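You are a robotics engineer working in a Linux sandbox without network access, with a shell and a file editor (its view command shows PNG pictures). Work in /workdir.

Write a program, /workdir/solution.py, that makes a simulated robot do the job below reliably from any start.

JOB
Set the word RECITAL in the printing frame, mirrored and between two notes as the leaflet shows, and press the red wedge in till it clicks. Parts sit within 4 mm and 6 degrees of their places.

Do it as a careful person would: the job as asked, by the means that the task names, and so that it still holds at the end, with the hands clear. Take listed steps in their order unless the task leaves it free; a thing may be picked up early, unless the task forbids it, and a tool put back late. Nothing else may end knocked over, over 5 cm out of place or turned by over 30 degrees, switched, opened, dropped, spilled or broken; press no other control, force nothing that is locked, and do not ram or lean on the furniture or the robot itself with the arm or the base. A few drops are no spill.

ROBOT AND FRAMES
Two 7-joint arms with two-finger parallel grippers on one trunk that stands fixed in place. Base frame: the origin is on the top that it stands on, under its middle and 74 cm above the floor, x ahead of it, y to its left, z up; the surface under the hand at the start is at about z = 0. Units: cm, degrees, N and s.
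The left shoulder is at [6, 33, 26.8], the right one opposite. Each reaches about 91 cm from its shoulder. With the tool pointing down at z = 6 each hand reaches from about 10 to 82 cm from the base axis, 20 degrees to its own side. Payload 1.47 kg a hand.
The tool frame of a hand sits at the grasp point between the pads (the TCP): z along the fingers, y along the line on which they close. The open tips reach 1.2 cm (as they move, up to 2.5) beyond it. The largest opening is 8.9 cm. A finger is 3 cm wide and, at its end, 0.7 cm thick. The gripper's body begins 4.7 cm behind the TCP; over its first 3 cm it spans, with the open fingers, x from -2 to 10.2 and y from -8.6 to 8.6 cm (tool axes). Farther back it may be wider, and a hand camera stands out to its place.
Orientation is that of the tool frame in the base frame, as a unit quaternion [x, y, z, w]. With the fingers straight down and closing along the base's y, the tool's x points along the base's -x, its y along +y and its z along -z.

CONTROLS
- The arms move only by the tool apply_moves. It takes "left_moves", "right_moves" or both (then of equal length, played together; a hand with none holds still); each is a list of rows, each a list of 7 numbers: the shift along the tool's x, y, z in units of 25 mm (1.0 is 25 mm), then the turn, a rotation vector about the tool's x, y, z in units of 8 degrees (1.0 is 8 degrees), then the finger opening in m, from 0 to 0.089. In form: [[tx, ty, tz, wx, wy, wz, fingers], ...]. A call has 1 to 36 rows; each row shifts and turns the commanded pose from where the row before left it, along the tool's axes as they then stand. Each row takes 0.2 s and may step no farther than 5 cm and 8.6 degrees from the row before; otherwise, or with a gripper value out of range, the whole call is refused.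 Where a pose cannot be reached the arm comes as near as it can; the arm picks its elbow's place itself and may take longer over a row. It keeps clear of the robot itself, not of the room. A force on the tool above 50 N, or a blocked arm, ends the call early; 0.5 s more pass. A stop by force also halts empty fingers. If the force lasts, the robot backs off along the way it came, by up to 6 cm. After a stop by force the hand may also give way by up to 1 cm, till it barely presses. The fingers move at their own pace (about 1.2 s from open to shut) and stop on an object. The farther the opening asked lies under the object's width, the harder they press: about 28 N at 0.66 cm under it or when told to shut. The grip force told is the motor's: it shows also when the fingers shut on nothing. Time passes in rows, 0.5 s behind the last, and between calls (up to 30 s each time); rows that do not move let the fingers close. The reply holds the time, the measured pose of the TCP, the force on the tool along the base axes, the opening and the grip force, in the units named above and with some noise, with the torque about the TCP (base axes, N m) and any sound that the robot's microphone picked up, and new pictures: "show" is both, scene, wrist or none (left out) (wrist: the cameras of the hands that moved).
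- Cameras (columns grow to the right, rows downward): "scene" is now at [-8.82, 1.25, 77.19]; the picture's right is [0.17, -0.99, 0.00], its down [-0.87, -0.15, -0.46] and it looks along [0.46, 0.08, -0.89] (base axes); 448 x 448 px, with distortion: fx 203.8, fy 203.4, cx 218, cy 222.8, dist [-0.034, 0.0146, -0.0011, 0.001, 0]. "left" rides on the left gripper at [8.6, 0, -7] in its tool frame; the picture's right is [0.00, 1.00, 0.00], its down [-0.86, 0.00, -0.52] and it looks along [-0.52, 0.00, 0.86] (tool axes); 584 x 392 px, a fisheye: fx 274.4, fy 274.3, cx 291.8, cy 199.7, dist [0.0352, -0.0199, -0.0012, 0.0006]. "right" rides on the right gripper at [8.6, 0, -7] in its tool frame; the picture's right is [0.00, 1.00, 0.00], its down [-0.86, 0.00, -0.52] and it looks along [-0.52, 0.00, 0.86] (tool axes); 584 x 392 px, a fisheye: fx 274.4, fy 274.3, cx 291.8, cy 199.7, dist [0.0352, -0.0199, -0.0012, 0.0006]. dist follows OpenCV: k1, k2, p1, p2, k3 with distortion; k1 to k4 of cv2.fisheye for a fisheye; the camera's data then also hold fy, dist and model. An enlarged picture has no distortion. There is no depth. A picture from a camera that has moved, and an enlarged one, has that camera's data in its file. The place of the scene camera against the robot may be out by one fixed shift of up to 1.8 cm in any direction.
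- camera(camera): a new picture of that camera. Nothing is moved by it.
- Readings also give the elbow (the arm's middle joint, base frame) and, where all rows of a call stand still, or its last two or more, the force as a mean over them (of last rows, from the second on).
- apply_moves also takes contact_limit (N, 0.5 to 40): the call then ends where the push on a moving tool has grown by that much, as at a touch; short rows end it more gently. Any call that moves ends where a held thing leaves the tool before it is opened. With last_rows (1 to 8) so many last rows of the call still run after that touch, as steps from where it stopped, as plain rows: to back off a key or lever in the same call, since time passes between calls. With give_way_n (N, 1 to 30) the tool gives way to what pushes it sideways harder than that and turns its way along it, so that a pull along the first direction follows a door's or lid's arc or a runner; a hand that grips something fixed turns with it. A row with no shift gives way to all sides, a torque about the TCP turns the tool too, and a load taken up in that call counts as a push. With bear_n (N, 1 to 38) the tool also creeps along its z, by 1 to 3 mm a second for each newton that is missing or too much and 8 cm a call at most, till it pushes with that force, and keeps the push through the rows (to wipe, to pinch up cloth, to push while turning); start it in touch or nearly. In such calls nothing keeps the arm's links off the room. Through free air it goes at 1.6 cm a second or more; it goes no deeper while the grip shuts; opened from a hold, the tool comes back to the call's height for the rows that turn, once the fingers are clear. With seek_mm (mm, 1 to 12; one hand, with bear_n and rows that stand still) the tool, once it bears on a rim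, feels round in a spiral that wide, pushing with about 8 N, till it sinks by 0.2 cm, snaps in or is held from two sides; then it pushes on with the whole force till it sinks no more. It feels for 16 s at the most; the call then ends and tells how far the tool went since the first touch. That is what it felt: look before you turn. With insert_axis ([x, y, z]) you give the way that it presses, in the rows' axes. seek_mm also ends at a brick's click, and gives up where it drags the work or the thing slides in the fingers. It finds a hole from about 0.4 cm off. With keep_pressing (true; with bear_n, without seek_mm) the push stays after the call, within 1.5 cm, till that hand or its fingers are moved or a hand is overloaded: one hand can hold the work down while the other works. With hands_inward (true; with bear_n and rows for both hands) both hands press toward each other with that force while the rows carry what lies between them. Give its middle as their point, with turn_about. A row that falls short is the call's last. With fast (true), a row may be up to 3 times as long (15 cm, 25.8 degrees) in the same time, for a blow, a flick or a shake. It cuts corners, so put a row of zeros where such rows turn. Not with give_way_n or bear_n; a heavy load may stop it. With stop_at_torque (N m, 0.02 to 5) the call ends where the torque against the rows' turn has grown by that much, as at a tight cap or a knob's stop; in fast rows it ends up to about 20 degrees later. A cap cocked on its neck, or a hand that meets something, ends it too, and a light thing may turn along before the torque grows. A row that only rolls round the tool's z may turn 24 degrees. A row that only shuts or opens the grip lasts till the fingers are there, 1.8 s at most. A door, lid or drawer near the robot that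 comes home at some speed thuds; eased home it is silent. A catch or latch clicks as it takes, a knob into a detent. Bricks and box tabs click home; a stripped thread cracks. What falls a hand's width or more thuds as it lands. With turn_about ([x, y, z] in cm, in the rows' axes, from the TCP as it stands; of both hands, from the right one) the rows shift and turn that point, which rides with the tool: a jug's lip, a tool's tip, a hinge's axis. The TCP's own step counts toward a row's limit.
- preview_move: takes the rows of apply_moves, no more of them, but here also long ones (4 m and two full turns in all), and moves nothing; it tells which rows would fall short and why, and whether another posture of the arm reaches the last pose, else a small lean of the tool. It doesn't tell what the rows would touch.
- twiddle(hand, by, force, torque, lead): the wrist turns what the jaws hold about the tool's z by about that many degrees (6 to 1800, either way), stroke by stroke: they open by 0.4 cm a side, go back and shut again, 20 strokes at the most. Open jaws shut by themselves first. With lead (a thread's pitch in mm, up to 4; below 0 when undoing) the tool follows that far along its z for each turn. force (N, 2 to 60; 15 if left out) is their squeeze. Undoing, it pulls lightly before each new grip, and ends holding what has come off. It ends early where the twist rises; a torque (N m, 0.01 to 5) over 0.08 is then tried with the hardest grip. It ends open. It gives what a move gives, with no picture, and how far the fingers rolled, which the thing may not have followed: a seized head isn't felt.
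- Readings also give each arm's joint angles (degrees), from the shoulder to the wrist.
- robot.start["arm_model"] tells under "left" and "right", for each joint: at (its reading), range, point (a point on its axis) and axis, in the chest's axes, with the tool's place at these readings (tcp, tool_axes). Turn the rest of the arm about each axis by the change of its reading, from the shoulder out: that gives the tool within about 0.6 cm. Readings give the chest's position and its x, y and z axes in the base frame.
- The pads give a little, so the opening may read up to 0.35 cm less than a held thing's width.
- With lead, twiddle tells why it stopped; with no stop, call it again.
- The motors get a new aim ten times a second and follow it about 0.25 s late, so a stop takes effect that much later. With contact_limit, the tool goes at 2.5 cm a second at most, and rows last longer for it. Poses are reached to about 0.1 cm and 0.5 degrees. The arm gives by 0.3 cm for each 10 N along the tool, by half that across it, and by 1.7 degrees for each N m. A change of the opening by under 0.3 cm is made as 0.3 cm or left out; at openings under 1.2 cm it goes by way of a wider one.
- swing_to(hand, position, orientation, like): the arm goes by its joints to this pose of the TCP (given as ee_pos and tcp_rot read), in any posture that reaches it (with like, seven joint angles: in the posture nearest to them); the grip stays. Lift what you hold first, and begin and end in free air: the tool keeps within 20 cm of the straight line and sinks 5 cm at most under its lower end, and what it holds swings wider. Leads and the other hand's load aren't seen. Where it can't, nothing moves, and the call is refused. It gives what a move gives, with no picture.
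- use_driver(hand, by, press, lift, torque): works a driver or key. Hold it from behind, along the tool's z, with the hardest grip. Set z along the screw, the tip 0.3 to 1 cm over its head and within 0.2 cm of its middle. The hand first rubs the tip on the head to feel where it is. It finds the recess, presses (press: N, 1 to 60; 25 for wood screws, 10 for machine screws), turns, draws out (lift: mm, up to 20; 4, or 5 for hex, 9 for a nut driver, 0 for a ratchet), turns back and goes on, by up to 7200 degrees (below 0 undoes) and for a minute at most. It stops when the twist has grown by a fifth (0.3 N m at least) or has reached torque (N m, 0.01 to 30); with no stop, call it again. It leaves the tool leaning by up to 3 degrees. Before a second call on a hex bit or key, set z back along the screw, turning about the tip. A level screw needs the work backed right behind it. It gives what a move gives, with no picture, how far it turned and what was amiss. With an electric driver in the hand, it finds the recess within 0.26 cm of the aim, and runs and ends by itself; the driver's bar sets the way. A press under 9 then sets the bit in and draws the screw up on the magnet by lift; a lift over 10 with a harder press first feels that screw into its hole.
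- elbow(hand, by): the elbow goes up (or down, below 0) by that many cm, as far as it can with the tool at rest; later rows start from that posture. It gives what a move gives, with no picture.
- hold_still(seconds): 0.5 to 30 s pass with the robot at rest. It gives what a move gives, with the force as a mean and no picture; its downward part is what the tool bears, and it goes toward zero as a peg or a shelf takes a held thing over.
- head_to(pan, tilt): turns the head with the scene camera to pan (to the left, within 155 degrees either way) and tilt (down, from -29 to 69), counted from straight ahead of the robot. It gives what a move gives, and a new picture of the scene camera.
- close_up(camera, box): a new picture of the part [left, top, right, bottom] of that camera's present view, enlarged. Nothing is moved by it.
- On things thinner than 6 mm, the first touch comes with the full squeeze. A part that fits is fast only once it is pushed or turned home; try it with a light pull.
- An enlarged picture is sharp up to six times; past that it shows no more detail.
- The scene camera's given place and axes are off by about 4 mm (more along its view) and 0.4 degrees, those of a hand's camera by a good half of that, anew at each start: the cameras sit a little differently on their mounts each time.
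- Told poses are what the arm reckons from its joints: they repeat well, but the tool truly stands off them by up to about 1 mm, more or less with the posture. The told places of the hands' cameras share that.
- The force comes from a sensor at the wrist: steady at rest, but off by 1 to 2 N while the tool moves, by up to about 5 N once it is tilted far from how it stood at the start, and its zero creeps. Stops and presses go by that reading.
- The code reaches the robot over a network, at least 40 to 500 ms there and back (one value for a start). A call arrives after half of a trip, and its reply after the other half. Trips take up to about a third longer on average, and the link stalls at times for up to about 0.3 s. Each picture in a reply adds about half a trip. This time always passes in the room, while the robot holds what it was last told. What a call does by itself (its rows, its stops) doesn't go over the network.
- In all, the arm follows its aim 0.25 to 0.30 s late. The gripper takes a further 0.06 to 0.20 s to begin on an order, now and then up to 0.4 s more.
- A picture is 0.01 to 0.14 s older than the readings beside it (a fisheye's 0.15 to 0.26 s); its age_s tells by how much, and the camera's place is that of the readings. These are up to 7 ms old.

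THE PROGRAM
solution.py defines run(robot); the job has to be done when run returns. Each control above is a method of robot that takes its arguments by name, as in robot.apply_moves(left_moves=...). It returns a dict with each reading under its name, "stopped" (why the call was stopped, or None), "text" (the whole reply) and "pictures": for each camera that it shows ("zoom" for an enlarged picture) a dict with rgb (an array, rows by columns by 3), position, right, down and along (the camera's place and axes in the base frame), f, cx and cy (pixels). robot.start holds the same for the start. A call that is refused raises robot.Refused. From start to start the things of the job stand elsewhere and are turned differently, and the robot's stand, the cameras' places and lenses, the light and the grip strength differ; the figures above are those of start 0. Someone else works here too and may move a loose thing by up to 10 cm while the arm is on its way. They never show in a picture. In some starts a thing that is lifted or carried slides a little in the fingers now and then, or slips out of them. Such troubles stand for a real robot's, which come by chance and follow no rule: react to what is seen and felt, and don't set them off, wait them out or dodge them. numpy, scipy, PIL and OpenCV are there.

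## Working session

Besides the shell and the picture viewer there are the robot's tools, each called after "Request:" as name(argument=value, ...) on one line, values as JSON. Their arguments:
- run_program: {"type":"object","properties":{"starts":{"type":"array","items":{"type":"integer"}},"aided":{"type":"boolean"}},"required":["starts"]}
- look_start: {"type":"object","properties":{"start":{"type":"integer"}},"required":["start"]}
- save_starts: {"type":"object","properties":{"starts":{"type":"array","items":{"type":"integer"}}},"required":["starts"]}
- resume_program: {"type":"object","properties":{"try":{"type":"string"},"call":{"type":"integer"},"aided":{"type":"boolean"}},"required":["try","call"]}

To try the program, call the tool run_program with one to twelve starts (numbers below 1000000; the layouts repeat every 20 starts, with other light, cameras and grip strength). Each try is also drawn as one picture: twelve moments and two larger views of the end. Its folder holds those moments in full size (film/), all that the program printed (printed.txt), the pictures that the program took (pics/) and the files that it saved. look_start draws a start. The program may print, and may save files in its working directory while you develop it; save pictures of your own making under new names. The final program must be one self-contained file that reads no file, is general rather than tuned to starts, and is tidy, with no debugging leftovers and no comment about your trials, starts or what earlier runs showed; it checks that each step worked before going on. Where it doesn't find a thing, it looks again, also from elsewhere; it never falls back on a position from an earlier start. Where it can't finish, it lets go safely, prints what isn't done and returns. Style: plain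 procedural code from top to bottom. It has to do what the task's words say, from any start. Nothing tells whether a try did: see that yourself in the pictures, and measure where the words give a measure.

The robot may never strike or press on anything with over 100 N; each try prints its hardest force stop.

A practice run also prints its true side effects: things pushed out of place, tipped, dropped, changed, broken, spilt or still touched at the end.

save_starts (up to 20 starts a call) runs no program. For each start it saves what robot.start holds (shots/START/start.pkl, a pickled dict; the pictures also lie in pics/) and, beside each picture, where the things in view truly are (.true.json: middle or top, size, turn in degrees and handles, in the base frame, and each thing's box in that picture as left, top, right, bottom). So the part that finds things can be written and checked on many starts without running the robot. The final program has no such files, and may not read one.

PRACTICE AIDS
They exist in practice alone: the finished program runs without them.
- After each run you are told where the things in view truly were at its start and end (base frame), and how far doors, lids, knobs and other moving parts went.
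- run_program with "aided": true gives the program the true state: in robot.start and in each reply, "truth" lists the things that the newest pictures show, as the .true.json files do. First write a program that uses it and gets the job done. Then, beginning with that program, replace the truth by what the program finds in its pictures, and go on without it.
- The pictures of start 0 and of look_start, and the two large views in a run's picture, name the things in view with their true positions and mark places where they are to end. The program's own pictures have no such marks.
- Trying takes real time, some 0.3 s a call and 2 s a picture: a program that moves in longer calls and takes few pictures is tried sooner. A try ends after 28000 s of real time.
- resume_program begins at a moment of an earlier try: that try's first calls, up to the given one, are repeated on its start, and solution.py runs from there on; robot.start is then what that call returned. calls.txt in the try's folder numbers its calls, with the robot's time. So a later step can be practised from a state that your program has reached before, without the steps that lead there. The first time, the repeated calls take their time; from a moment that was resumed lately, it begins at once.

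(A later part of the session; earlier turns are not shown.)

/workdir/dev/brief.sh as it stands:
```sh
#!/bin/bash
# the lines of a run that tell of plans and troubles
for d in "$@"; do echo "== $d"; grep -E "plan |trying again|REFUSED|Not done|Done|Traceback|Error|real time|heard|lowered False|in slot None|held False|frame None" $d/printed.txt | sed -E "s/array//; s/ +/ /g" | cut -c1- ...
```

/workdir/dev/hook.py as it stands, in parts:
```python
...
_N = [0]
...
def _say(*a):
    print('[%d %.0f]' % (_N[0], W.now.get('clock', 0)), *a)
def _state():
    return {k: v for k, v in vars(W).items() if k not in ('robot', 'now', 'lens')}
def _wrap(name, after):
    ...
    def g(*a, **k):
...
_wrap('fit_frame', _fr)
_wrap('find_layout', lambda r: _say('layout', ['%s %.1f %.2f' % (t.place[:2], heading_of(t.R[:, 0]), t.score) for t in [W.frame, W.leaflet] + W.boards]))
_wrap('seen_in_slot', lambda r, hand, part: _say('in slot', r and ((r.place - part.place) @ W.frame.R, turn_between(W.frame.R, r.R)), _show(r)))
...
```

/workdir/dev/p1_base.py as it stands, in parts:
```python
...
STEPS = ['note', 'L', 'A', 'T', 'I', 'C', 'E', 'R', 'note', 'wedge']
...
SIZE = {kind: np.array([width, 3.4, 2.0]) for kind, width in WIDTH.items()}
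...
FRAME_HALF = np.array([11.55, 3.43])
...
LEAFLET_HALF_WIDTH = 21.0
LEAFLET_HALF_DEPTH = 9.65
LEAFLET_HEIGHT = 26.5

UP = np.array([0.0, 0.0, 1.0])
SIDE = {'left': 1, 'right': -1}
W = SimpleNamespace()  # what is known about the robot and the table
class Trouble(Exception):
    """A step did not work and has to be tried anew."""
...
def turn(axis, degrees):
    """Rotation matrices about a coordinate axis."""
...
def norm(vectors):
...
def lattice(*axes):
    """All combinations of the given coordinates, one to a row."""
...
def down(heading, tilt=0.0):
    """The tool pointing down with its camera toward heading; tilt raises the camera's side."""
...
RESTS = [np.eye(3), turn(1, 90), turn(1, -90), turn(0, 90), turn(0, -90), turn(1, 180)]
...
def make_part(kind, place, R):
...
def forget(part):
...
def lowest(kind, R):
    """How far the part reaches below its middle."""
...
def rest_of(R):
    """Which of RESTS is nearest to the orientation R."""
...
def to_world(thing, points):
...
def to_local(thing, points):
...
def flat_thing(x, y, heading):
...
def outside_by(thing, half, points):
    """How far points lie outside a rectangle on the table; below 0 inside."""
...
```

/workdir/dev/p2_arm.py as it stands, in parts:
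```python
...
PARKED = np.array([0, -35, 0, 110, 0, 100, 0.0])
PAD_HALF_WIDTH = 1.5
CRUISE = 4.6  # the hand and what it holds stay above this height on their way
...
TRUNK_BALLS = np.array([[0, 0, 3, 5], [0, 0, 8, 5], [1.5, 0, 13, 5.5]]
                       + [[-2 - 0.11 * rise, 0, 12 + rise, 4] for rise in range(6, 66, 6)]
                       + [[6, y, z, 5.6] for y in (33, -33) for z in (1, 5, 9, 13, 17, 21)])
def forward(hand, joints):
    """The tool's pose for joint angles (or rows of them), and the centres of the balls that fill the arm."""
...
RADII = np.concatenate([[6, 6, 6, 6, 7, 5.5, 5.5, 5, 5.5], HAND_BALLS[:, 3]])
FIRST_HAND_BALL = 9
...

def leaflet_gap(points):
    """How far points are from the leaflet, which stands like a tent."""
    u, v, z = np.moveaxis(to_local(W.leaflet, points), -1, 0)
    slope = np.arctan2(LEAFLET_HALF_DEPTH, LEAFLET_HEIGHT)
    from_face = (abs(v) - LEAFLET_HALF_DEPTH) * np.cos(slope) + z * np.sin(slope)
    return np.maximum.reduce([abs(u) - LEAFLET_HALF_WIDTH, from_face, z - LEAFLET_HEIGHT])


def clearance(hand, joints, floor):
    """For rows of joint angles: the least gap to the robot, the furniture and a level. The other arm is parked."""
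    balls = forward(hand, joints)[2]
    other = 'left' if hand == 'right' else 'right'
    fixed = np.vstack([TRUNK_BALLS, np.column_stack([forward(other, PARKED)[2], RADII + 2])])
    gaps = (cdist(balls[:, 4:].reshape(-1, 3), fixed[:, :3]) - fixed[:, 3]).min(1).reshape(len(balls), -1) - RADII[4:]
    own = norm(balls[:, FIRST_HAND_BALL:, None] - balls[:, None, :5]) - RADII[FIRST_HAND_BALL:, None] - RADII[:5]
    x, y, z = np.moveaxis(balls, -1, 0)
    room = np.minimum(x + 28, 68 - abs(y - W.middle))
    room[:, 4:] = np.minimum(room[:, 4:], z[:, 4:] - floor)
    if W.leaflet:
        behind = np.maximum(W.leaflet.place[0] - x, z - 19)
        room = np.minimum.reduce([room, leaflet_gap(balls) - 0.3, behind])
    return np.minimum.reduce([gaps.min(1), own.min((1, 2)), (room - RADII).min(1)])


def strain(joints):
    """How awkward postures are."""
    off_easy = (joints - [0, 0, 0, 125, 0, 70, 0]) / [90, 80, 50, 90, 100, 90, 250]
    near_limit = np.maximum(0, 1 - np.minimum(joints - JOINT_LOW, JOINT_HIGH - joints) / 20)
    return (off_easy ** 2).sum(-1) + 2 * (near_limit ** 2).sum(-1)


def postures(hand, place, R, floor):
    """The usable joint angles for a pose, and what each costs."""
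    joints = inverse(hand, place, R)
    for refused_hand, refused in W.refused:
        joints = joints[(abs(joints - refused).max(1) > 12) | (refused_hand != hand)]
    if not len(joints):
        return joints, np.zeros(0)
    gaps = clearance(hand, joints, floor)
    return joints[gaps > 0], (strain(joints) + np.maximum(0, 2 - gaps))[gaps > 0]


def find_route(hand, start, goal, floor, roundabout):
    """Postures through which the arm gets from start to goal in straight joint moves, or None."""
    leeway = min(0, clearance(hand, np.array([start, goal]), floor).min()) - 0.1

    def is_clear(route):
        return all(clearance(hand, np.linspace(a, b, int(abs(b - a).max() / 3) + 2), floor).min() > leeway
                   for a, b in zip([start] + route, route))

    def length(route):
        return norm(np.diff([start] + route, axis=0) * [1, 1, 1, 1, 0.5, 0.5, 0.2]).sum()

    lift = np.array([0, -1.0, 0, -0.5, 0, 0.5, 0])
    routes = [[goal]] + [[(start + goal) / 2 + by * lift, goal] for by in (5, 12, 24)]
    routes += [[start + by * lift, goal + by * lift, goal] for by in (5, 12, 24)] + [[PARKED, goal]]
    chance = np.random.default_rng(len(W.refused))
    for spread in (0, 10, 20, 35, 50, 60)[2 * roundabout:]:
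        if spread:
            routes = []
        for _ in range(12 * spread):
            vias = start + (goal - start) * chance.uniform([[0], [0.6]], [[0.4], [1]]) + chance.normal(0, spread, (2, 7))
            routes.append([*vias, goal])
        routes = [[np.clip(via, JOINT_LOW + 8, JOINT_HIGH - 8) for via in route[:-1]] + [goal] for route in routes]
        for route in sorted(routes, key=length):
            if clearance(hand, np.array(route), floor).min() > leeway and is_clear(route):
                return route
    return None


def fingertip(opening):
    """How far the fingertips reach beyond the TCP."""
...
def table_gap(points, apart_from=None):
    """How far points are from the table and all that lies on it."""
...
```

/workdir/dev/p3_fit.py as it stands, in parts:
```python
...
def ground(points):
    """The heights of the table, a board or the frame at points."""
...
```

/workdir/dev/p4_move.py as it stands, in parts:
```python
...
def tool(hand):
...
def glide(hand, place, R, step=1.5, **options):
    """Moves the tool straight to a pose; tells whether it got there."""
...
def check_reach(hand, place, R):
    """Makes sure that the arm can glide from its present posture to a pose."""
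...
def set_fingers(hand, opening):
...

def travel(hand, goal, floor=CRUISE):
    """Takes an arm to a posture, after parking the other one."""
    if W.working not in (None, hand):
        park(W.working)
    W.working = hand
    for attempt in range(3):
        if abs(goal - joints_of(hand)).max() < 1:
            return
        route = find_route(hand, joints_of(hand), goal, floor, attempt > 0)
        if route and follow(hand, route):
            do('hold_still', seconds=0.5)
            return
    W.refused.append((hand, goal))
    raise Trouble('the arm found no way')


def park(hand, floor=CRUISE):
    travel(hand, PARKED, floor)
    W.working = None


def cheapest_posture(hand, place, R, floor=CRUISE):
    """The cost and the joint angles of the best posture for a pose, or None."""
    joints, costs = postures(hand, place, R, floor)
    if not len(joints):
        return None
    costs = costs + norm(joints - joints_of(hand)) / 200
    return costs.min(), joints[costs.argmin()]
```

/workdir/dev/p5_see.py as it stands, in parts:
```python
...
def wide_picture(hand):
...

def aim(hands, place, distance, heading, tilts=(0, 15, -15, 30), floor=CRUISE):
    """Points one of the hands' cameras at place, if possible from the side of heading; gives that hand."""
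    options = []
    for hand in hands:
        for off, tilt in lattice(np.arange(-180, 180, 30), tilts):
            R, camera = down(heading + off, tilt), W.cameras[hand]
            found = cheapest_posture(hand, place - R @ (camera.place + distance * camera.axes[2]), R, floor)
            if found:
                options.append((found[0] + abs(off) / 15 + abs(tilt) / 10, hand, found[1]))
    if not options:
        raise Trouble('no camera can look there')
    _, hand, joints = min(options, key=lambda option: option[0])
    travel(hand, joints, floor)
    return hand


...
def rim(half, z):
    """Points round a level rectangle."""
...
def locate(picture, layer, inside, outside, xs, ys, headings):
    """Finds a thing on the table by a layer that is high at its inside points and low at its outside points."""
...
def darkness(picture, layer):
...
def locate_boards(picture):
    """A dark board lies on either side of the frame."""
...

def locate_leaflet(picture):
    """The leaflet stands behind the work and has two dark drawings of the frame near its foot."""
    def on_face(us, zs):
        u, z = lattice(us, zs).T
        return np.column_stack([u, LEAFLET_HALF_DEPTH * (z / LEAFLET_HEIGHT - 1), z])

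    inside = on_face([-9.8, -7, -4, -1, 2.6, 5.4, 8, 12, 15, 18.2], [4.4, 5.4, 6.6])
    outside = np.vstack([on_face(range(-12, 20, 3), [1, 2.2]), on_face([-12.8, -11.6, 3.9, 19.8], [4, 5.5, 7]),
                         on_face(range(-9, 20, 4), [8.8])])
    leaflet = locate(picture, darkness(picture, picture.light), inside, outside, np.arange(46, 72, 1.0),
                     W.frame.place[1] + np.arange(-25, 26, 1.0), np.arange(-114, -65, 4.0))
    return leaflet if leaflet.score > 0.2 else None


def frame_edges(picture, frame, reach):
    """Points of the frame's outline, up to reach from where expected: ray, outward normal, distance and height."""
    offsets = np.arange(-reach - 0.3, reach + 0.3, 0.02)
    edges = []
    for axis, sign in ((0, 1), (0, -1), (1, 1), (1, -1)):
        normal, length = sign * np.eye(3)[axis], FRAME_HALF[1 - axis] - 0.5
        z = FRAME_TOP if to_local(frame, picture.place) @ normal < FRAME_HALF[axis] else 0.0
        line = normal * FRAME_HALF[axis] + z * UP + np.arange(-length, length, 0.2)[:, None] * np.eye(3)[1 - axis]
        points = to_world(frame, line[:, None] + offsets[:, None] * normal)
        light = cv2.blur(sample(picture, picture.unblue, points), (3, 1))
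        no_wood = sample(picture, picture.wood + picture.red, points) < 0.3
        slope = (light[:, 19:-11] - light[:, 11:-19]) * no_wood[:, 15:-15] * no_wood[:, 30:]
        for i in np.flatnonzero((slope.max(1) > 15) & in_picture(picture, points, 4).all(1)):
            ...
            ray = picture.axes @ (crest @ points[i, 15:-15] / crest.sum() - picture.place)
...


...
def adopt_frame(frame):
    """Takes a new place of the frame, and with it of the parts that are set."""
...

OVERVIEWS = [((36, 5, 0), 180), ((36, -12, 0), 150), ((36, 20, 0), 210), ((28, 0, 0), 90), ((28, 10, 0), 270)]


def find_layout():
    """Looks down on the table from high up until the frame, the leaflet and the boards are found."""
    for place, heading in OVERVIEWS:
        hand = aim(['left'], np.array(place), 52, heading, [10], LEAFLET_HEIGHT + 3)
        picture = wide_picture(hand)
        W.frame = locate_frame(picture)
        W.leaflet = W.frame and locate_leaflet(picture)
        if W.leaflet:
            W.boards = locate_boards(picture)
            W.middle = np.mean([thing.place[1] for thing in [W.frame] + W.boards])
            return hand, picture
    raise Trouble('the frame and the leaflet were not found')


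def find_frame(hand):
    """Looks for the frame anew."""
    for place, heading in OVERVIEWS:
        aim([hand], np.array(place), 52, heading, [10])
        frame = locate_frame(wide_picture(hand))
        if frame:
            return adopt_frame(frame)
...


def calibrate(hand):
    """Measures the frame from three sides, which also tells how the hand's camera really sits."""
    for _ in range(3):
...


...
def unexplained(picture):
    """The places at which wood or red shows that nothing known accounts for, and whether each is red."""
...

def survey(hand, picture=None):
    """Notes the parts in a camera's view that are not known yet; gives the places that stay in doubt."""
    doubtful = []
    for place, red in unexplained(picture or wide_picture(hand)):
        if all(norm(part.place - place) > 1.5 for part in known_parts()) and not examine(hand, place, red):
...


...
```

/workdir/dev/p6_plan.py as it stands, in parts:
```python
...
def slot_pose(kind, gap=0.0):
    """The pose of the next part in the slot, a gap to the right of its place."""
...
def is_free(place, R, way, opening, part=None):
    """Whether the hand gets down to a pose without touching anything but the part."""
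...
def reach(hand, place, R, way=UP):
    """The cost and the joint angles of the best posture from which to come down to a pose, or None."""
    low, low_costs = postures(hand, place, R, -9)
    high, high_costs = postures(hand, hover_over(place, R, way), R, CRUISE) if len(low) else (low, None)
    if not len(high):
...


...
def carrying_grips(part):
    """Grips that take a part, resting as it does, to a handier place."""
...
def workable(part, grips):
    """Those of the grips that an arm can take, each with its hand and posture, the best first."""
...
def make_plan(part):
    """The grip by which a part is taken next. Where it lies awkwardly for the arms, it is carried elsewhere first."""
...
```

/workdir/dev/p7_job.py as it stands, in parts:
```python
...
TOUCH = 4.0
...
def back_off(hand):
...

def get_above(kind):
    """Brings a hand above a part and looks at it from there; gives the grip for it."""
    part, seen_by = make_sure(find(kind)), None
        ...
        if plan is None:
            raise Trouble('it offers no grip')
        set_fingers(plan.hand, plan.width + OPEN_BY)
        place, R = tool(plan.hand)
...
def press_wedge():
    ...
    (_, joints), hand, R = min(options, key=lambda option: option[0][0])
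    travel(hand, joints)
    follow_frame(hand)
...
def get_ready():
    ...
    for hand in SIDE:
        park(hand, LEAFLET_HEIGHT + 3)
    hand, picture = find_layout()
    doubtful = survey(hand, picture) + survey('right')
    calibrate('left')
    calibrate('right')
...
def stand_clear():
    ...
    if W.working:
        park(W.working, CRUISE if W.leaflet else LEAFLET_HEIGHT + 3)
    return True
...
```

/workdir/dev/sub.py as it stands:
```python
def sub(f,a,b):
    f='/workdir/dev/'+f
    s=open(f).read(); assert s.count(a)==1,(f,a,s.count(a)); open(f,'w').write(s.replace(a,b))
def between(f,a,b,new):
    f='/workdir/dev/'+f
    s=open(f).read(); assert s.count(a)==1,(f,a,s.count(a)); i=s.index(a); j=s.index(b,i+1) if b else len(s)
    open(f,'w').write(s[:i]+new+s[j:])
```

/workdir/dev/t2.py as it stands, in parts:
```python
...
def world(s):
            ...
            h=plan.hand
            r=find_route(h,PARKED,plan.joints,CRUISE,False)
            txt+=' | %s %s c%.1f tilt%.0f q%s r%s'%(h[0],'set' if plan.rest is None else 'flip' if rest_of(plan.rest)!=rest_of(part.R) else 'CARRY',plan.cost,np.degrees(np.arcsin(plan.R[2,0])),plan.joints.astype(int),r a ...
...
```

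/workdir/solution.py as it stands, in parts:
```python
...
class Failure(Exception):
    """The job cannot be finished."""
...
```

View /workdir/v/a.png

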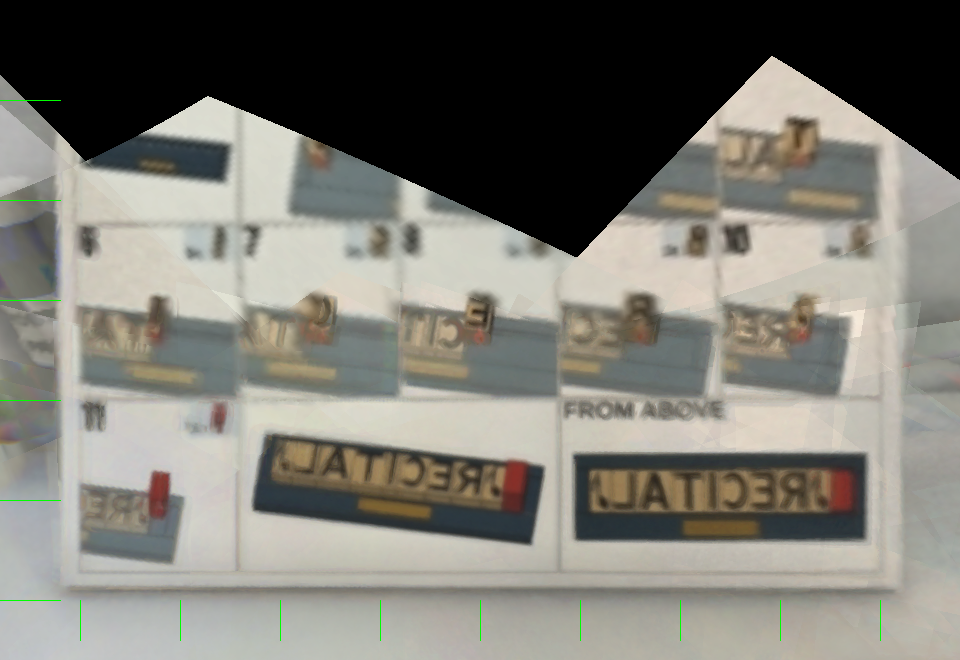

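```bash
cd /workdir && python3 - <<'P'
import sys; sys.path.insert(0,'dev')
from sub import *
sub('p1_base.py','''LEAFLET_HALF_DEPTH = 9.65
LEAFLET_HEIGHT = 26.5
''','''LEAFLET_FOOT = -9.9
LEAFLET_LEAN = np.radians(30)
LEAFLET_HEIGHT = 26.5
''')
between('p2_arm.py','def leaflet_gap(','def strain(','''def leaflet_gap(points):
    """How far points are from the leaflet, which leans back on a stand."""
    u, v, z = np.moveaxis(to_local(W.leaflet, points), -1, 0)
    from_face = (LEAFLET_FOOT - v) * np.cos(LEAFLET_LEAN) + z * np.sin(LEAFLET_LEAN)
    return np.maximum.reduce([abs(u) - LEAFLET_HALF_WIDTH, from_face, z - LEAFLET_HEIGHT])


def clearance(hand, joints, floor):
    """For rows of joint angles: the least gap to the robot, the furniture and a level. The other arm is parked.

    Without a level, the hand is at work on the table and its room there is left to table_gap.
    """
    balls = forward(hand, joints)[2]
    other = 'left' if hand == 'right' else 'right'
    fixed = np.vstack([TRUNK_BALLS, np.column_stack([forward(other, PARKED)[2], RADII + 2])])
    gaps = (cdist(balls[:, 4:].reshape(-1, 3), fixed[:, :3]) - fixed[:, 3]).min(1).reshape(len(balls), -1) - RADII[4:]
    own = norm(balls[:, FIRST_HAND_BALL:, None] - balls[:, None, :5]) - RADII[FIRST_HAND_BALL:, None] - RADII[:5]
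    x, y, z = np.moveaxis(balls, -1, 0)
    room = np.minimum(x + 28, 68 - abs(y - W.middle))
    if W.leaflet:
        behind = np.maximum(W.leaflet.place[0] - x, z - 19)
        room = np.minimum.reduce([room, leaflet_gap(balls) - 0.3, behind])
    if floor is None:
        room[:, FIRST_HAND_BALL:-3] = np.inf
    else:
        room[:, 4:] = np.minimum(room[:, 4:], z[:, 4:] - floor)
    return np.minimum.reduce([gaps.min(1), own.min((1, 2)), (room - RADII).min(1)])


''')
sub('p6_plan.py','postures(hand, place, R, -9)','postures(hand, place, R, None)')
between('p5_see.py','def locate_leaflet(','def frame_edges(','''def locate_leaflet(picture):
    """The leaflet stands behind the work. Near its foot are two dark drawings of the frame, above them a grey band."""
    def on_face(border, band):
        drawings = [to_world(flat_thing(*drawing), rim(np.array([7.1, 2.05]) + border, 0))
                    for drawing in ((-4.05, 5.3, -7), (12, 4.85, 0))]
        flat = np.vstack(drawings + [lattice(range(-18, 18, 3), [band], [0])])
        return flat @ turn(0, 90 - np.degrees(LEAFLET_LEAN)).T + [0, LEAFLET_FOOT, 0]

    leaflet = locate(picture, darkness(picture, picture.light), on_face(-0.5, 12), on_face(0.7, 16),
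                     np.arange(46, 72, 0.8), np.arange(-35, 36, 0.8), np.arange(-114, -65, 3.0))
    return leaflet if leaflet.score > 0.2 else None


''')
between('p5_see.py','OVERVIEWS = ','def find_frame(','''OVERVIEWS = [((36, 5, 0), 180), ((36, -12, 0), 150), ((36, 20, 0), 210), ((28, 0, 0), 90), ((28, 10, 0), 270)]
LEAFLET_VIEWS = [((62, 0, 16), 180), ((62, -15, 16), 150), ((62, 20, 16), 210)]


def search(hand, locator, views, name):
    """Looks down from high up, from one view after the other, until a thing is found."""
    for place, heading in views:
        aim([hand], np.array(place), 52 - place[2] / 2, heading, [10], LEAFLET_HEIGHT + 3)
        thing = locator(wide_picture(hand))
        if thing:
            return thing
    raise Trouble(f'the {name} was not found')


def find_layout():
    """Finds the leaflet, the frame and the boards."""
    W.leaflet = search('left', locate_leaflet, LEAFLET_VIEWS, 'leaflet')
    W.frame = search('left', locate_frame, OVERVIEWS, 'frame')
    W.boards = locate_boards(wide_picture('left'))
    W.middle = np.mean([thing.place[1] for thing in [W.frame] + W.boards])


''')
between('p5_see.py','def find_frame(','def calibrate(','')
sub('p5_see.py','''        find_frame(hand)
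''','''        adopt_frame(search(hand, locate_frame, OVERVIEWS, 'frame'))
''')
sub('p5_see.py','''def survey(hand, picture=None):''','''def survey(hand):''')
sub('p5_see.py','''unexplained(picture or wide_picture(hand))''','''unexplained(wide_picture(hand))''')
sub('p7_job.py','''    hand, picture = find_layout()
    doubtful = survey(hand, picture) + survey('right')
''','''    find_layout()
    doubtful = survey('left') + survey('right')
''')
P
sed -i 's/def find_route(hand, start, goal, floor, roundabout):/&/' dev/p2_arm.py; grep -n "LEAFLET_HALF_DEPTH\|find_frame" dev/p*.py
```

```text
(no output)
```

```bash
cd /workdir && python3 - <<'P'
import sys; sys.path.insert(0,'dev')
from sub import *
sub('p2_arm.py','''def clearance(hand, joints, floor):
    """For rows of joint angles: the least gap to the robot, the furniture and a level. The other arm is parked.

    Without a level, the hand is at work on the table and its room there is left to table_gap.
    """''','''def clearance(hand, joints, at_work=False):
    """For rows of joint angles: the least gap to the robot, the furniture and the things. The other arm is parked.

    The room of a hand that is at work on the table is left to table_gap.
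    """''')
sub('p2_arm.py','''    if floor is None:
''','''    if at_work:
''')
sub('p2_arm.py','z[:, 4:] - floor)','z[:, 4:] - (CRUISE if W.leaflet else LEAFLET_HEIGHT + 3))')
sub('p2_arm.py','def postures(hand, place, R, floor):','def postures(hand, place, R, at_work=False):')
sub('p2_arm.py','clearance(hand, joints, floor)\n','clearance(hand, joints, at_work)\n')
sub('p2_arm.py','goal, floor, roundabout','goal, roundabout')
sub('p2_arm.py','[start, goal]), floor)','[start, goal]))')
sub('p2_arm.py','/ 3) + 2), floor)','/ 3) + 2))')
sub('p2_arm.py','np.array(route), floor)','np.array(route))')
sub('p4_move.py','def travel(hand, goal, floor=CRUISE):','def travel(hand, goal):')
sub('p4_move.py','goal, floor, attempt','goal, attempt')
sub('p4_move.py','def park(hand, floor=CRUISE):\n    travel(hand, PARKED, floor)','def park(hand):\n    travel(hand, PARKED)')
sub('p4_move.py','R, floor=CRUISE):','R):')
sub('p4_move.py','postures(hand, place, R, floor)','postures(hand, place, R)')
sub('p5_see.py',', 30), floor=CRUISE):',', 30)):')
sub('p5_see.py','axes[2]), R, floor)','axes[2]), R)')
sub('p5_see.py','travel(hand, joints, floor)','travel(hand, joints)')
sub('p5_see.py',', [10], LEAFLET_HEIGHT + 3)',', [10])')
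sub('p6_plan.py','postures(hand, place, R, None)','postures(hand, place, R, at_work=True)')
sub('p6_plan.py','way), R, CRUISE)','way), R)')
sub('p7_job.py','park(hand, LEAFLET_HEIGHT + 3)','park(hand)')
sub('p7_job.py','park(W.working, CRUISE if W.leaflet else LEAFLET_HEIGHT + 3)','park(W.working)')
import re
s=open('dev/t2.py').read().replace(',CRUISE,',',');open('dev/t2.py','w').write(s)
P
grep -n floor dev/p*.py
cat > dev/mc.py <<'P'
import sys
src=open('/workdir/dev/t2.py').read().split("if __name__")[0];exec(src)
rng=np.random.default_rng(int(sys.argv[1]))
def solid(p): return to_world(p,lattice(*[np.linspace(-1,1,5)]*3)*SIZE[p.kind]/2)
def rested(k,xy,R):
    p=make_part(k,[*xy,0],R);g=ground(solid(p));p.place[2]=min(g.max(),0.6)+lowest(k,R);return p
def scenario():
    s=rng.integers(20);world(s);n=rng.integers(10)
    for k in STEPS[:n]:
        c=[p for p in W.loose if p.kind==k]
        if c: forget(c[0])
        p=make_part(k,*slot_pose(k));p.in_row=True;W.row.append(p)
    k=STEPS[n];c=[p for p in W.loose if p.kind==k]
    if not c: return scenario()
    forget(c[0]);t=rng.uniform();a=c[0].place*(1-t)+t*slot_pose(k)[0]
    R=turn(2,rng.uniform(0,360))@RESTS[rng.integers(6)]
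    d=turn(2,rng.uniform(0,360))[:2,0];L=rng.uniform(0,15);part=None
    for x in np.arange(0,L+12,0.1):
        p=rested(k,a[:2]+d*x,R);pts=solid(p)
        free=table_gap(pts+0.05*UP).min()>-0.2 and outside_by(W.frame,FRAME_HALF,pts).min()>0 or (leaflet_gap(pts).min()>0 and table_gap(pts+0.05*UP).min()==(leaflet_gap(pts+0.05*UP)-0.7).min())
        free=free and (cdist(pts,TRUNK_BALLS[:,:3])-TRUNK_BALLS[:,3]).min()>0
        if free: part=p
        if part and (not free or x>L): break
    return (s,part) if part else scenario()
if __name__=='__main__':
  bad=0;N=int(sys.argv[2])
  for i in range(N):
    s,part=scenario();t0=time.time()
    plan=make_plan(part)
    if not plan:
        bad+=1;pts=solid(part)
        dr=plan_drag(part) if 'plan_drag' in globals() else None
        print('layout',s,part.kind,part.place,'rest',rest_of(part.R),'frame %.1f leaflet %.1f parts %.1f'%(outside_by(W.frame,FRAME_HALF,pts).min(),leaflet_gap(pts).min(),min([norm(p.place-part.place) for p in W.loose]+[99])),'%.1fs'%(time.time()-t0),dr and (dr.hand,dr.shift),flush=True)
  print(bad,'of',N)
P
(python3 dev/mc.py 1 120 > /tmp/a.txt & python3 dev/mc.py 2 120 > /tmp/b.txt; wait; cat /tmp/a.txt /tmp/b.txt)
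```

```text
layout 9 I [19.66 -8.46  1.  ] rest 0 frame 0.1 leaflet 26.3 parts 12.6 0.2s None
layout 5 wedge [22.38 13.73  1.7 ] rest 0 frame 4.7 leaflet 18.0 parts 3.0 0.2s None
layout 9 A [38.4  17.63  2.  ] rest 1 frame 14.6 leaflet 9.9 parts 2.2 0.2s None
layout 3 E [ 13.87 -12.26   1.1 ] rest 2 frame 0.1 leaflet 32.5 parts 27.1 0.3s None
layout 6 note [18.99 -8.62  1.  ] rest 0 frame 0.0 leaflet 25.0 parts 16.8 0.2s None
layout 19 wedge [12.14 18.65  0.8 ] rest 2 frame 0.0 leaflet 25.2 parts 99.0 0.2s None
layout 14 T [15.77 -4.51  1.3 ] rest 1 frame 0.0 leaflet 27.3 parts 14.2 0.2s None
layout 19 A [ 9.52 26.26  1.7 ] rest 3 frame 8.8 leaflet 27.1 parts 17.5 0.2s None
layout 16 E [ 28.54 -15.83   1.  ] rest 0 frame 0.2 leaflet 15.9 parts 4.2 0.1s None
9 of 120
layout 1 wedge [ 12.81 -29.74   1.4 ] rest 1 frame 7.2 leaflet 25.0 parts 42.7 0.3s None
layout 5 L [ 12.61 -36.15   1.3 ] rest 5 frame 18.4 leaflet 26.2 parts 6.7 0.6s None
layout 15 note [35.92 24.55  2.3 ] rest 3 frame 8.9 leaflet 12.5 parts 3.2 0.2s None
layout 18 A [47.59 24.24  1.4 ] rest 1 frame 28.7 leaflet 3.0 parts 18.6 0.2s None
layout 18 A [ 25.44 -11.25   1.  ] rest 0 frame 0.1 leaflet 15.2 parts 4.6 0.2s None
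layout 18 wedge [20.93 -6.13  0.8 ] rest 1 frame 0.0 leaflet 18.8 parts 28.2 0.2s None
layout 7 note [12.87 -6.94  1.7 ] rest 3 frame 0.1 leaflet 33.5 parts 33.9 0.2s None
layout 14 wedge [ 13.18 -36.23   0.8 ] rest 2 frame 12.4 leaflet 30.6 parts 54.9 0.3s None
layout 11 L [ 19.03 -13.2    1.7 ] rest 4 frame 0.0 leaflet 24.7 parts 21.8 0.2s None
layout 12 E [ 20.61 -17.55   1.7 ] rest 4 frame 0.0 leaflet 19.9 parts 7.2 0.2s None
10 of 120
```

```bash
cd /workdir && cat >> dev/p6_plan.py <<'P'


def ways_out(part):
    """Shifts by which a part slides freely to a place where it can be gripped, the best first."""
    body = to_world(part, lattice(*[np.linspace(-0.85, 0.85, 4)] * 3) * SIZE[part.kind] / 2)
    least_gap = min(table_gap(body).min(), 0.1) - 0.05
    ways = []
    for distance, heading in lattice((3, 6), range(0, 360, 30)):
        shift = distance * W.frame.R @ turn(2, heading)[:, 0]
        if table_gap(np.vstack([body + share * shift for share in np.linspace(0, 1, 9)])).min() > least_gap:
            moved = make_part(part.kind, part.place + shift, part.R)
            plans = workable(moved, carrying_grips(moved))
            if plans:
                ways.append((plans[0].cost + distance / 3 - min(len(plans), 20) / 5, shift))
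    return [shift for _, shift in sorted(ways, key=lambda way: way[0])]


def plan_drag(part):
    """For a part that offers no grip: how the shut fingers on its top can draw it out, or None."""
    top = part.place + lowest(part.kind, -part.R) * UP
    for shift in ways_out(part)[:5]:
        drags = []
        for hand, (heading, tilt) in itertools.product(SIDE, lattice(range(0, 360, 30), (0, -20, -35))):
            R = down(heading, tilt)
            place = top - R @ [-PAD_HALF_WIDTH * np.sign(np.round(R[2, 0], 3)), 0, fingertip(0)]
            if all(is_free(place + share * shift, R, UP, 0.0) for share in (0, 0.5, 1)):
                start, end = reach(hand, place, R), reach(hand, place + shift, R)
                if start and end:
                    drags.append(SimpleNamespace(hand=hand, place=place, R=R, shift=shift, joints=start[1],
                                                 cost=start[0] + end[0] - tilt / 5))
        if drags:
            return min(drags, key=lambda drag: drag.cost)
    return None
P
python3 - <<'P'
import sys; sys.path.insert(0,'dev')
from sub import *
sub('p7_job.py','''def get_above(kind):
''','''def draw_out(part):
    """Draws a part out of a cramped place, with the shut fingers bearing lightly on its top."""
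    drag = plan_drag(part)
    if drag is None:
        raise Trouble('it can be neither gripped nor drawn out')
    hand, R = drag.hand, drag.R
    travel(hand, drag.joints)
    set_fingers(hand, 0.0)
    check_reach(hand, drag.place, R)
    glide(hand, drag.place + UP, R, 0.5, contact_limit=TOUCH)
    glide(hand, drag.place - 0.8 * UP, R, 0.15, contact_limit=TOUCH)
    glide(hand, tool(hand)[0] - 0.15 * UP, R)
    glide(hand, tool(hand)[0] + drag.shift - 0.1 * UP, R, 0.4, contact_limit=3 * TOUCH)
    back_off(hand)
    set_fingers(hand, 4.7)


def get_above(kind):
''')
sub('p7_job.py','''            raise Trouble('it offers no grip')
''','''            draw_out(part)
            raise Trouble('it had to be drawn out first')
''')
P
(python3 dev/mc.py 1 120 > /tmp/a.txt & python3 dev/mc.py 2 120 > /tmp/b.txt; wait; cat /tmp/a.txt /tmp/b.txt)
```

```text
layout 9 I [19.66 -8.46  1.  ] rest 0 frame 0.1 leaflet 26.3 parts 12.6 5.9s ('left', array([-0.47, -2.96,  0.  ]))
layout 5 wedge [22.38 13.73  1.7 ] rest 0 frame 4.7 leaflet 18.0 parts 3.0 4.9s ('right', array([ 2.49, -1.68,  0.  ]))
layout 9 A [38.4  17.63  2.  ] rest 1 frame 14.6 leaflet 9.9 parts 2.2 3.8s ('left', array([ 2.33, -1.89,  0.  ]))
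layout 3 E [ 13.87 -12.26   1.1 ] rest 2 frame 0.1 leaflet 32.5 parts 27.1 5.2s ('left', array([ 2.43, -1.76,  0.  ]))
layout 6 note [18.99 -8.62  1.  ] rest 0 frame 0.0 leaflet 25.0 parts 16.8 4.6s ('left', array([-1.27, -2.72,  0.  ]))
layout 19 wedge [12.14 18.65  0.8 ] rest 2 frame 0.0 leaflet 25.2 parts 99.0 4.3s ('right', array([2.23, 2.01, 0.  ]))
layout 14 T [15.77 -4.51  1.3 ] rest 1 frame 0.0 leaflet 27.3 parts 14.2 4.8s ('left', array([-2.88, -0.83,  0.  ]))
layout 19 A [ 9.52 26.26  1.7 ] rest 3 frame 8.8 leaflet 27.1 parts 17.5 9.7s None
layout 16 E [ 28.54 -15.83   1.  ] rest 0 frame 0.2 leaflet 15.9 parts 4.2 2.2s ('left', array([2.43, 1.76, 0.  ]))
9 of 120
layout 1 wedge [ 12.81 -29.74   1.4 ] rest 1 frame 7.2 leaflet 25.0 parts 42.7 10.0s None
layout 5 L [ 12.61 -36.15   1.3 ] rest 5 frame 18.4 leaflet 26.2 parts 6.7 8.3s None
layout 15 note [35.92 24.55  2.3 ] rest 3 frame 8.9 leaflet 12.5 parts 3.2 6.5s ('left', array([2.16, 2.08, 0.  ]))
layout 18 A [47.59 24.24  1.4 ] rest 1 frame 28.7 leaflet 3.0 parts 18.6 4.4s ('right', array([-2.78,  1.12,  0.  ]))
layout 18 A [ 25.44 -11.25   1.  ] rest 0 frame 0.1 leaflet 15.2 parts 4.6 2.8s ('left', array([-2.78,  1.12,  0.  ]))
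layout 18 wedge [20.93 -6.13  0.8 ] rest 1 frame 0.0 leaflet 18.8 parts 28.2 5.3s ('left', array([-1.12, -2.78,  0.  ]))
layout 7 note [12.87 -6.94  1.7 ] rest 3 frame 0.1 leaflet 33.5 parts 33.9 5.0s ('left', array([-1.55, -2.57,  0.  ]))
layout 14 wedge [ 13.18 -36.23   0.8 ] rest 2 frame 12.4 leaflet 30.6 parts 54.9 8.2s None
layout 11 L [ 19.03 -13.2    1.7 ] rest 4 frame 0.0 leaflet 24.7 parts 21.8 5.4s ('left', array([ 1.27, -2.72,  0.  ]))
layout 12 E [ 20.61 -17.55   1.7 ] rest 4 frame 0.0 leaflet 19.9 parts 7.2 4.0s ('left', array([-2.72,  1.27,  0.  ]))
10 of 120
```

```bash
cd /workdir && python3 - <<'P'
import sys; sys.path.insert(0,'dev')
from sub import *
sub('hook.py','''    print('[%d %.0f]' % (_N[0], W.now.get('clock', 0)), *a)
''','''    with open('diag.txt', 'a') as f:
        _print('[%d %.0f]' % (_N[0], W.now.get('clock', 0)), *a, file=f)
_print = print
def print(*a):
    _say(*a)
    if not ('trying again' in a[0]):
        _print(*a)
''')
sub('hook.py','''_wrap('find_layout',''','''_wrap('plan_drag', lambda r, part: _say('drag', r and (r.hand, r.shift, r.cost, r.R[:, 2])))
_wrap('find_layout',''')
P
sed -i 's/printed.txt/diag.txt/g' dev/tr.sh dev/brief.sh
cat > dev/tr.sh <<'P'
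#!/bin/bash
for d in "$@"; do echo "== $d $(grep -E "real time" $d/diag.txt)"; grep -E "trying again|REFUSED|Not done|Traceback|Error|lowered False|held False|frame None|thud|drag" $d/diag.txt | sed -E "s/ +/ /g; s/; trying again//; s/the arm was stopped on its way: .*left the tool.*/DROP/; s/swing_to it found no way there; nothing moved//; s/setting the //" | cut -c1-130 | uniq -f2 -c; done
P
dev/build.sh dev 14 300 3 && cat >> solution.py <<'P'
_mp = make_plan
_CNT = [0]
def make_plan(part):
    _CNT[0] += 1
    if _CNT[0] > 4:
        raise Failure('test end')
    return None
P
```

```text
1690 solution.py
```

Request:
resume_program(try="014_start3", call=299, aided=true)

```text
start 3: the program ran to its end; ended at 614 s after 96 calls; force stops 0; side effects: none; picture: runs/015_start3/film.png
truly, at the start (base frame, cm): printing frame middle [25.1, -4.1, 0.8], turned 24.0 degrees; music note block middle [32.0, 31.5, 0.9], turned 78.0 degrees; letter l block middle [33.3, -21.1, 1.5], turned -49.0 degrees; letter a block middle [25.7, 16.1, 1.8], turned 65.0 degrees; letter t block middle [16.3, 19.6, 1.2], turned -175.0 degrees; letter i block middle [38.3, 30.0, 1.5], turned 132.0 degrees; letter c block middle [22.8, -25.8, 1.8], turned -80.0 degrees; letter e block middle [21.5, -41.0, 1.1], turned 11.0 degrees; letter r block middle [40.8, 10.2, 1.8], turned 101.0 degrees; music note block middle [39.3, -36.5, 1.8], turned 165.0 degrees; red locking wedge middle [29.3, -34.5, 1.4], turned 166.0 degrees; second type board middle [34.1, -31.7, 0.3], turned -83.0 degrees; type setting leaflet middle [63.1, -6.9, 13.3], turned -88.0 degrees; letter f block middle [34.2, 15.6, 1.8], turned -95.0 degrees; first type board middle [34.6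, 19.6, 0.3], turned -95.0 degrees; blue paint bottle middle [68.0, 23.1, 7.8], turned -68.0 degrees
truly, at the end (base frame, cm): printing frame middle [25.1, -4.1, 0.8], turned 24.0 degrees; music note block middle [32.0, 31.5, 0.9], turned 78.0 degrees; letter l block middle [17.9, -6.8, 1.9], turned 24.0 degrees; letter a block middle [20.1, -5.8, 1.9], turned 24.0 degrees; letter t block middle [22.6, -4.7, 1.9], turned 24.0 degrees; letter i block middle [24.3, -4.0, 1.9], turned 24.0 degrees; letter c block middle [25.9, -3.2, 1.9], turned 24.0 degrees; letter e block middle [45.7, -16.8, 1.1], turned 17.0 degrees; letter r block middle [40.8, 10.2, 1.8], turned 101.0 degrees; music note block middle [16.2, -7.6, 1.9], turned 24.0 degrees; red locking wedge middle [29.3, -34.5, 1.4], turned 165.0 degrees
truly, parts that move: closet door slides from 0 (shut) to 880 (open) mm: 880 at the start, 880 to 880 on the way, 880 at the end
Not done: test end. Still to set: ['E', 'R', 'note', 'wedge']. The wedge has clicked: False.
```

```bash
cd /workdir && sed -E 's/array//; s/ +/ /g; s/misfit.*TRUE/TRUE/' runs/015_start3/diag.txt | cut -c1-150
```

```text
[310 457] examine l [31.54 31.34 0.85] d12 -> L [31.97 31.19 1. ] yaw -101.5 rest 1 lean 0.0 TRUE [17.9, -6.8, 1.9] yaw 24.0 tilt 0
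[313 462] examine l [32. 31.34 1. ] d12 -> note [31.97 31.52 0.85] yaw 78.2 rest 1 lean 0.0 TRUE [32.0, 31.5, 0.9] yaw 78.0 tilt 90
[317 471] examine l [31.94 31.37 0.85] d12 -> note [31.93 31.48 0.85] yaw 78.5 rest 1 lean 0.0 TRUE [32.0, 31.5, 0.9] yaw 78.0 tilt 90
[320 475] examine l [31.9 31.33 0.85] d12 -> note [31.96 31.4 0.85] yaw 78.0 rest 1 lean 0.0 TRUE [32.0, 31.5, 0.9] yaw 78.0 tilt 90
[327 484] examine r [ 49.4 -19.68 1.8 ] d29 -> E [ 49.78 -19.8 1.1 ] yaw -163.9 rest 1 lean 0.0 TRUE [49.8, -19.7, 1.1] yaw 17.0 tilt 90
[333 494] examine l [ 49.93 -19.75 1.1 ] d12 -> E [ 49.72 -19.75 1.1 ] yaw -163.8 rest 1 lean 0.0 TRUE [49.8, -19.7, 1.1] yaw 17.0 tilt 90
[333 494] drag ('right', ([-1.24, 2.73, 0. ]), np.float64(8.811211099155148), array([ 0., 0., -1.]))
[339 510] press [49.87, -19.69, 11.14] [0.5, -0.1, 1.1]
[341 512] press [49.86, -19.69, 5.7] [0.2, 0.6, 1.4]
[342 515] stopped apply_moves in row 11 (right hand): was asked; the [49.89, -19.66, 4.55] [0.7, 0.4, 1.9]
[342 515] press [49.89, -19.66, 4.55] [0.7, 0.4, 1.9]
[343 518] press [49.91, -19.66, 4.54] [0.4, 0.3, 3.7]
[344 518] press [48.72, -17.03, 4.54] [0.7, -0.6, 5.2]
[345 521] press [48.59, -16.94, 10.94] [0.3, 0.5, 0.9]
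[346 524] setting the E: it had to be drawn out first; trying again
[350 526] examine r [ 48.4 -17.08 1.8 ] d26 -> E [ 48.63 -16.93 1.1 ] yaw -164.1 rest 1 lean 0.0 TRUE [48.6, -17.0, 1.1] yaw 16.0 tilt 90
[350 526] drag ('right', ([-2.99, 0.29, 0. ]), np.float64(7.619602701281585), array([ 0., 0., -1.]))
[353 535] press [48.8, -16.85, 11.17] [0.3, 0.6, 1.0]
[355 537] press [48.77, -16.87, 5.65] [0.3, 0.4, 1.2]
[356 540] stopped apply_moves in row 11 (right hand): was asked; the [48.81, -16.86, 4.56] [0.1, 0.3, 1.9]
[356 540] press [48.81, -16.86, 4.56] [0.1, 0.3, 1.9]
[357 543] press [48.85, -16.86, 4.57] [0.3, 0.1, 5.3]
[358 544] press [45.96, -16.54, 4.56] [1.3, 0.0, 4.5]
[359 546] press [45.78, -16.55, 10.95] [0.1, 0.6, 0.9]
[360 549] setting the E: it had to be drawn out first; trying again
[364 552] examine r [ 45.4 -16.88 1.8 ] d25 -> E [ 45.69 -16.67 1.1 ] yaw -163.8 rest 1 lean 0.0 TRUE [45.7, -16.7, 1.1] yaw 16.0 tilt 90
[364 552] drag ('right', ([-2.73, -1.24, 0. ]), np.float64(8.241010939188218), array([ 0., 0., -1.]))
[367 564] press [45.86, -16.6, 11.17] [0.1, 0.2, 1.2]
[369 565] press [45.82, -16.62, 5.59] [-0.1, 0.2, 1.4]
[370 568] stopped apply_moves in row 10 (right hand): was asked; the [45.86, -16.59, 4.54] [0.2, 0.7, 2.0]
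[370 568] press [45.86, -16.59, 4.54] [0.2, 0.7, 2.0]
[371 571] press [45.87, -16.57, 4.54] [0.0, 0.5, 4.0]
[372 572] press [43.28, -17.84, 4.55] [1.0, 1.2, 5.2]
[373 574] press [43.11, -17.75, 10.96] [0.1, -0.1, 1.4]
[374 577] setting the E: it had to be drawn out first; trying again
[378 580] examine r [ 42.6 -18.08 1.8 ] d25 -> E [ 42.94 -17.97 1.1 ] yaw -163.5 rest 1 lean 0.0 TRUE [42.9, -18.0, 1.1] yaw 17.0 tilt 90
[378 580] drag ('right', ([2.73, 1.24, 0. ]), np.float64(8.193600873299687), array([ 0., 0., -1.]))
[381 590] press [43.09, -17.93, 11.19] [0.3, 0.6, 1.5]
[383 592] press [43.12, -17.91, 5.61] [0.3, 0.4, 1.3]
[384 595] stopped apply_moves in row 10 (right hand): was asked; the [43.12, -17.88, 4.56] [0.5, 0.0, 2.3]
[384 595] press [43.12, -17.88, 4.56] [0.5, 0.0, 2.3]
[385 598] press [43.17, -17.88, 4.57] [0.3, -0.3, 3.8]
[386 598] press [45.91, -16.69, 4.55] [-0.7, -1.0, 5.5]
[387 601] press [45.74, -16.66, 10.96] [0.7, 0.1, 1.1]
[388 604] setting the E: it had to be drawn out first; trying again
[392 607] examine r [ 45.4 -16.88 1.8 ] d27 -> E [ 45.75 -16.79 1.1 ] yaw -163.9 rest 1 lean 0.0 TRUE [45.7, -16.8, 1.1] yaw 17.0 tilt 90
[392 607] Not done: test end. Still to set: ['E', 'R', 'note', 'wedge']. The wedge has clicked: False.
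[395 614] real time 157
```

```bash
cd /workdir && f(){ sed -E 's/array//g; s/ +/ /g; s/misfit.*TRUE/TRUE/' | cut -c1-190; }; grep -B7 -A8 "lowered False" runs/014_start9/printed.txt | f; echo; grep -B8 -A5 "met something on its way" runs/014_start8/printed.txt | f; echo; grep -B3 -A2 "does not get there" runs/014_start[59]/printed.txt -h | f
```

```text
[405 681] frame (([32.32, -5.12]), '-158.85') TRUE [32.4, -5.1, 0.8] yaw -159.0 tilt 0
[406 681] held True [-0.1 0.04 3.18] [-0. -0.66 -0. ] planned [ 0. -0. 3.18] width 3.20 wedge [23.75 -8.98 8.01] yaw -159.3 rest 0 lean 0.8 TRUE [23.9, -8.9, 8.0] yaw 21.0 tilt 0
[410 686] stopped apply_moves in row 8 (right hand): was asked; the [23.78, -8.97, 6.09] [-1.0, -0.5, 1.0]
[413 690] stopped apply_moves in row 8 (right hand): was asked; the [23.7, -8.97, 6.11] [0.2, -0.2, 0.9]
[416 694] stopped apply_moves in row 8 (right hand): was asked; the [23.82, -8.9, 6.08] [-0.6, -0.7, 0.8]
[419 698] stopped apply_moves in row 8 (right hand): was asked; the [23.73, -8.9, 6.12] [3.3, 0.0, 0.1]
[422 703] stopped apply_moves in row 7 (right hand): was asked; the [23.85, -8.89, 6.1] [-1.0, -0.3, 0.3]
[424 707] lowered False [-0.04 0.06 5.64] z 11.25 [0.0, 0.2, -0.4]
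[425 707] frame (([32.36, -5.1 ]), '-159.00') TRUE [32.4, -5.1, 0.8] yaw -159.0 tilt 0
[426 707] held True [-0.14 0.05 3.42] [-0. -5.31 -0. ] planned [ 0. -0. 3.18] width 3.20 wedge [23.83 -9. 7.82] yaw -159.1 rest 0 lean 4.7 TRUE [23.8, -8.9, 7.7] yaw 21.0 tilt 4
[430 712] stopped apply_moves in row 8 (right hand): was asked; the [23.5, -9.0, 6.08] [-0.5, -0.1, 0.8]
[430 714] lowered True [0.13 0.02 0.23] z 6.08 [-0.5, -0.1, 0.8]
[433 717] in slot (([0.14, 0.02, 0.11]), ([-0.43, 2.14, -0.46])) wedge [23.68 -8.99 2.54] yaw -159.5 rest 0 lean 2.2 TRUE [23.7, -8.9, 2.5] yaw 21.0 tilt 0
[436 720] frame (([32.36, -5.11]), '-158.98') TRUE [32.4, -5.1, 0.8] yaw -159.0 tilt 0
[437 720] press [23.74, -8.92, 11.21] [-0.2, 0.3, 0.0]
[439 722] press [23.73, -8.88, 8.04] [0.0, 0.5, 0.2]

[183 310] frame (([25.82, 19.95]), '-88.18') TRUE [26.0, 19.0, 0.8] yaw -88.0 tilt 0
[191 321] stopped swing_to (left hand): the held thing left the tool; the commanded pose is now the measured [25.48, 21.53, 12.98] [0.0, 0.1, 0.1]
setting the A: the arm was stopped on its way: stopped (left hand): the held thing left the tool; the commanded pose is now the measured one; trying again
[197 333] examine l [34.4 24.8 1.8] d32 -> A [34.5 24.98 1.4 ] yaw -146.2 rest 1 lean 0.0 TRUE [34.5, 24.9, 1.4] yaw 28.0 tilt 90
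[197 333] plan A ('right', 'rest0', 'cost 9.9 tilt -30', ([ 45., 30., 23., 107., -59., 31., -102.]))
[205 350] examine r [34.62 25.06 1.4 ] d9 -> A [34.31 24.88 1.4 ] yaw -146.1 rest 1 lean 0.0 TRUE [34.5, 24.9, 1.4] yaw 28.0 tilt 90
[205 350] plan A ('right', 'rest0', 'cost 8.4 tilt -30', ([ 46., 30., 23., 107., -59., 30., -102.]))
[216 370] stopped apply_moves in row 11 (right hand): the arm was blocked (forearm on something outside); the co [35.08, -22.03, 5.53] [-0.3, -0.7, -1.4]
setting the A: it met something on its way down; trying again
[223 381] stopped apply_moves in row 8 (right hand): was asked; the [34.95, -12.15, 3.12] [-0.2, -0.9, -0.6]
[225 386] plan A ('right', 'set', 'cost 11.8 tilt 0', ([ 38., -10., 2., 149., 0., 41., 99.]))
[229 394] examine r [ 34. -10.4 1.6] d10 -> A [ 33.82 -10.42 1.75] yaw 120.2 rest 0 lean 0.0 TRUE [33.9, -10.4, 1.8] yaw 120.0 tilt 0
[229 394] plan A ('right', 'set', 'cost 8.9 tilt 0', ([ 38., -10., 2., 149., 0., 41., 99.]))
[238 410] frame (([25.84, 19.01]), '-87.82') TRUE [26.0, 19.0, 0.8] yaw -88.0 tilt 0

[259 401] examine l [ 18.39 -38.9 1.6 ] d10 -> E [ 18.29 -39.52 1.75] yaw -128.5 rest 0 lean 0.0 TRUE [18.3, -39.6, 1.8] yaw -128.0 tilt 0
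[259 401] plan E ('left', 'rest0', 'cost 7.9 tilt 18', ([ 67., 53., 16., 62., 2., 54., -54.]))
[261 404] text: left hand would fall short: row 5 (row 5: the arm would meet the robot's body; short by 1.2 cm and 0.0 degrees; no clear posture reaches the last pose from here; it does with
setting the E: the arm does not get there from this posture; trying again
[271 418] examine r [ 18. -39.52 1.8 ] d25 -> E [ 18.4 -39.56 1.75] yaw -127.9 rest 0 lean 0.0 TRUE [18.3, -39.6, 1.8] yaw -128.0 tilt 0
[271 418] plan E ('left', 'rest0', 'cost 9.4 tilt 18', ([ 61., 56., 28., 62., -10., 55., -48.]))
[279 433] examine l [ 18.4 -39.56 1.6 ] d10 -> E [ 18.28 -39.54 1.75] yaw -128.5 rest 0 lean 0.0 TRUE [18.3, -39.6, 1.8] yaw -128.0 tilt 0
[279 433] plan E ('left', 'rest0', 'cost 8.1 tilt 18', ([ 60., 56., 29., 62., -11., 55., -48.]))
[281 437] text: left hand would fall short: row 5 (row 5: the arm would meet the robot's body; short by 1.3 cm and 0.0 degrees; no clear posture reaches the last pose from here; it does with
setting the E: the arm does not get there from this posture; trying again
[291 451] examine r [ 18. -39.52 1.8 ] d25 -> E [ 18.4 -39.55 1.75] yaw -128.0 rest 0 lean 0.0 TRUE [18.3, -39.6, 1.8] yaw -128.0 tilt 0
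[291 451] plan E ('left', 'rest0', 'cost 9.7 tilt 35', ([ 60., 48., 19., 79., 25., 37., -75.]))
--
[131 218] examine r [18.35 33.26 1. ] d10 -> T [17.93 33.26 1.15] yaw 108.9 rest 0 lean 0.0 TRUE [17.9, 33.3, 1.2] yaw 109.0 tilt 0
[131 218] plan T ('right', 'rest0', 'cost 8.1 tilt 18', ([ 64., 36., 17., 93., 0., 36., -33.]))
[133 222] text: right hand would fall short: row 4, 5, 6 (row 4: the arm would meet the robot's body; short by 0.7 cm and 0.0 degrees; no clear posture reaches the last pose from here; it do
setting the T: the arm does not get there from this posture; trying again
[141 234] examine l [17.8 33.4 1.8] d26 -> T [17.94 33.51 1.15] yaw 108.8 rest 0 lean 0.0 TRUE [17.9, 33.3, 1.2] yaw 109.0 tilt 0
[141 234] plan T ('right', 'rest0', 'cost 9.5 tilt 18', ([ 73., 36., 6., 92., 10., 37., -39.]))
```

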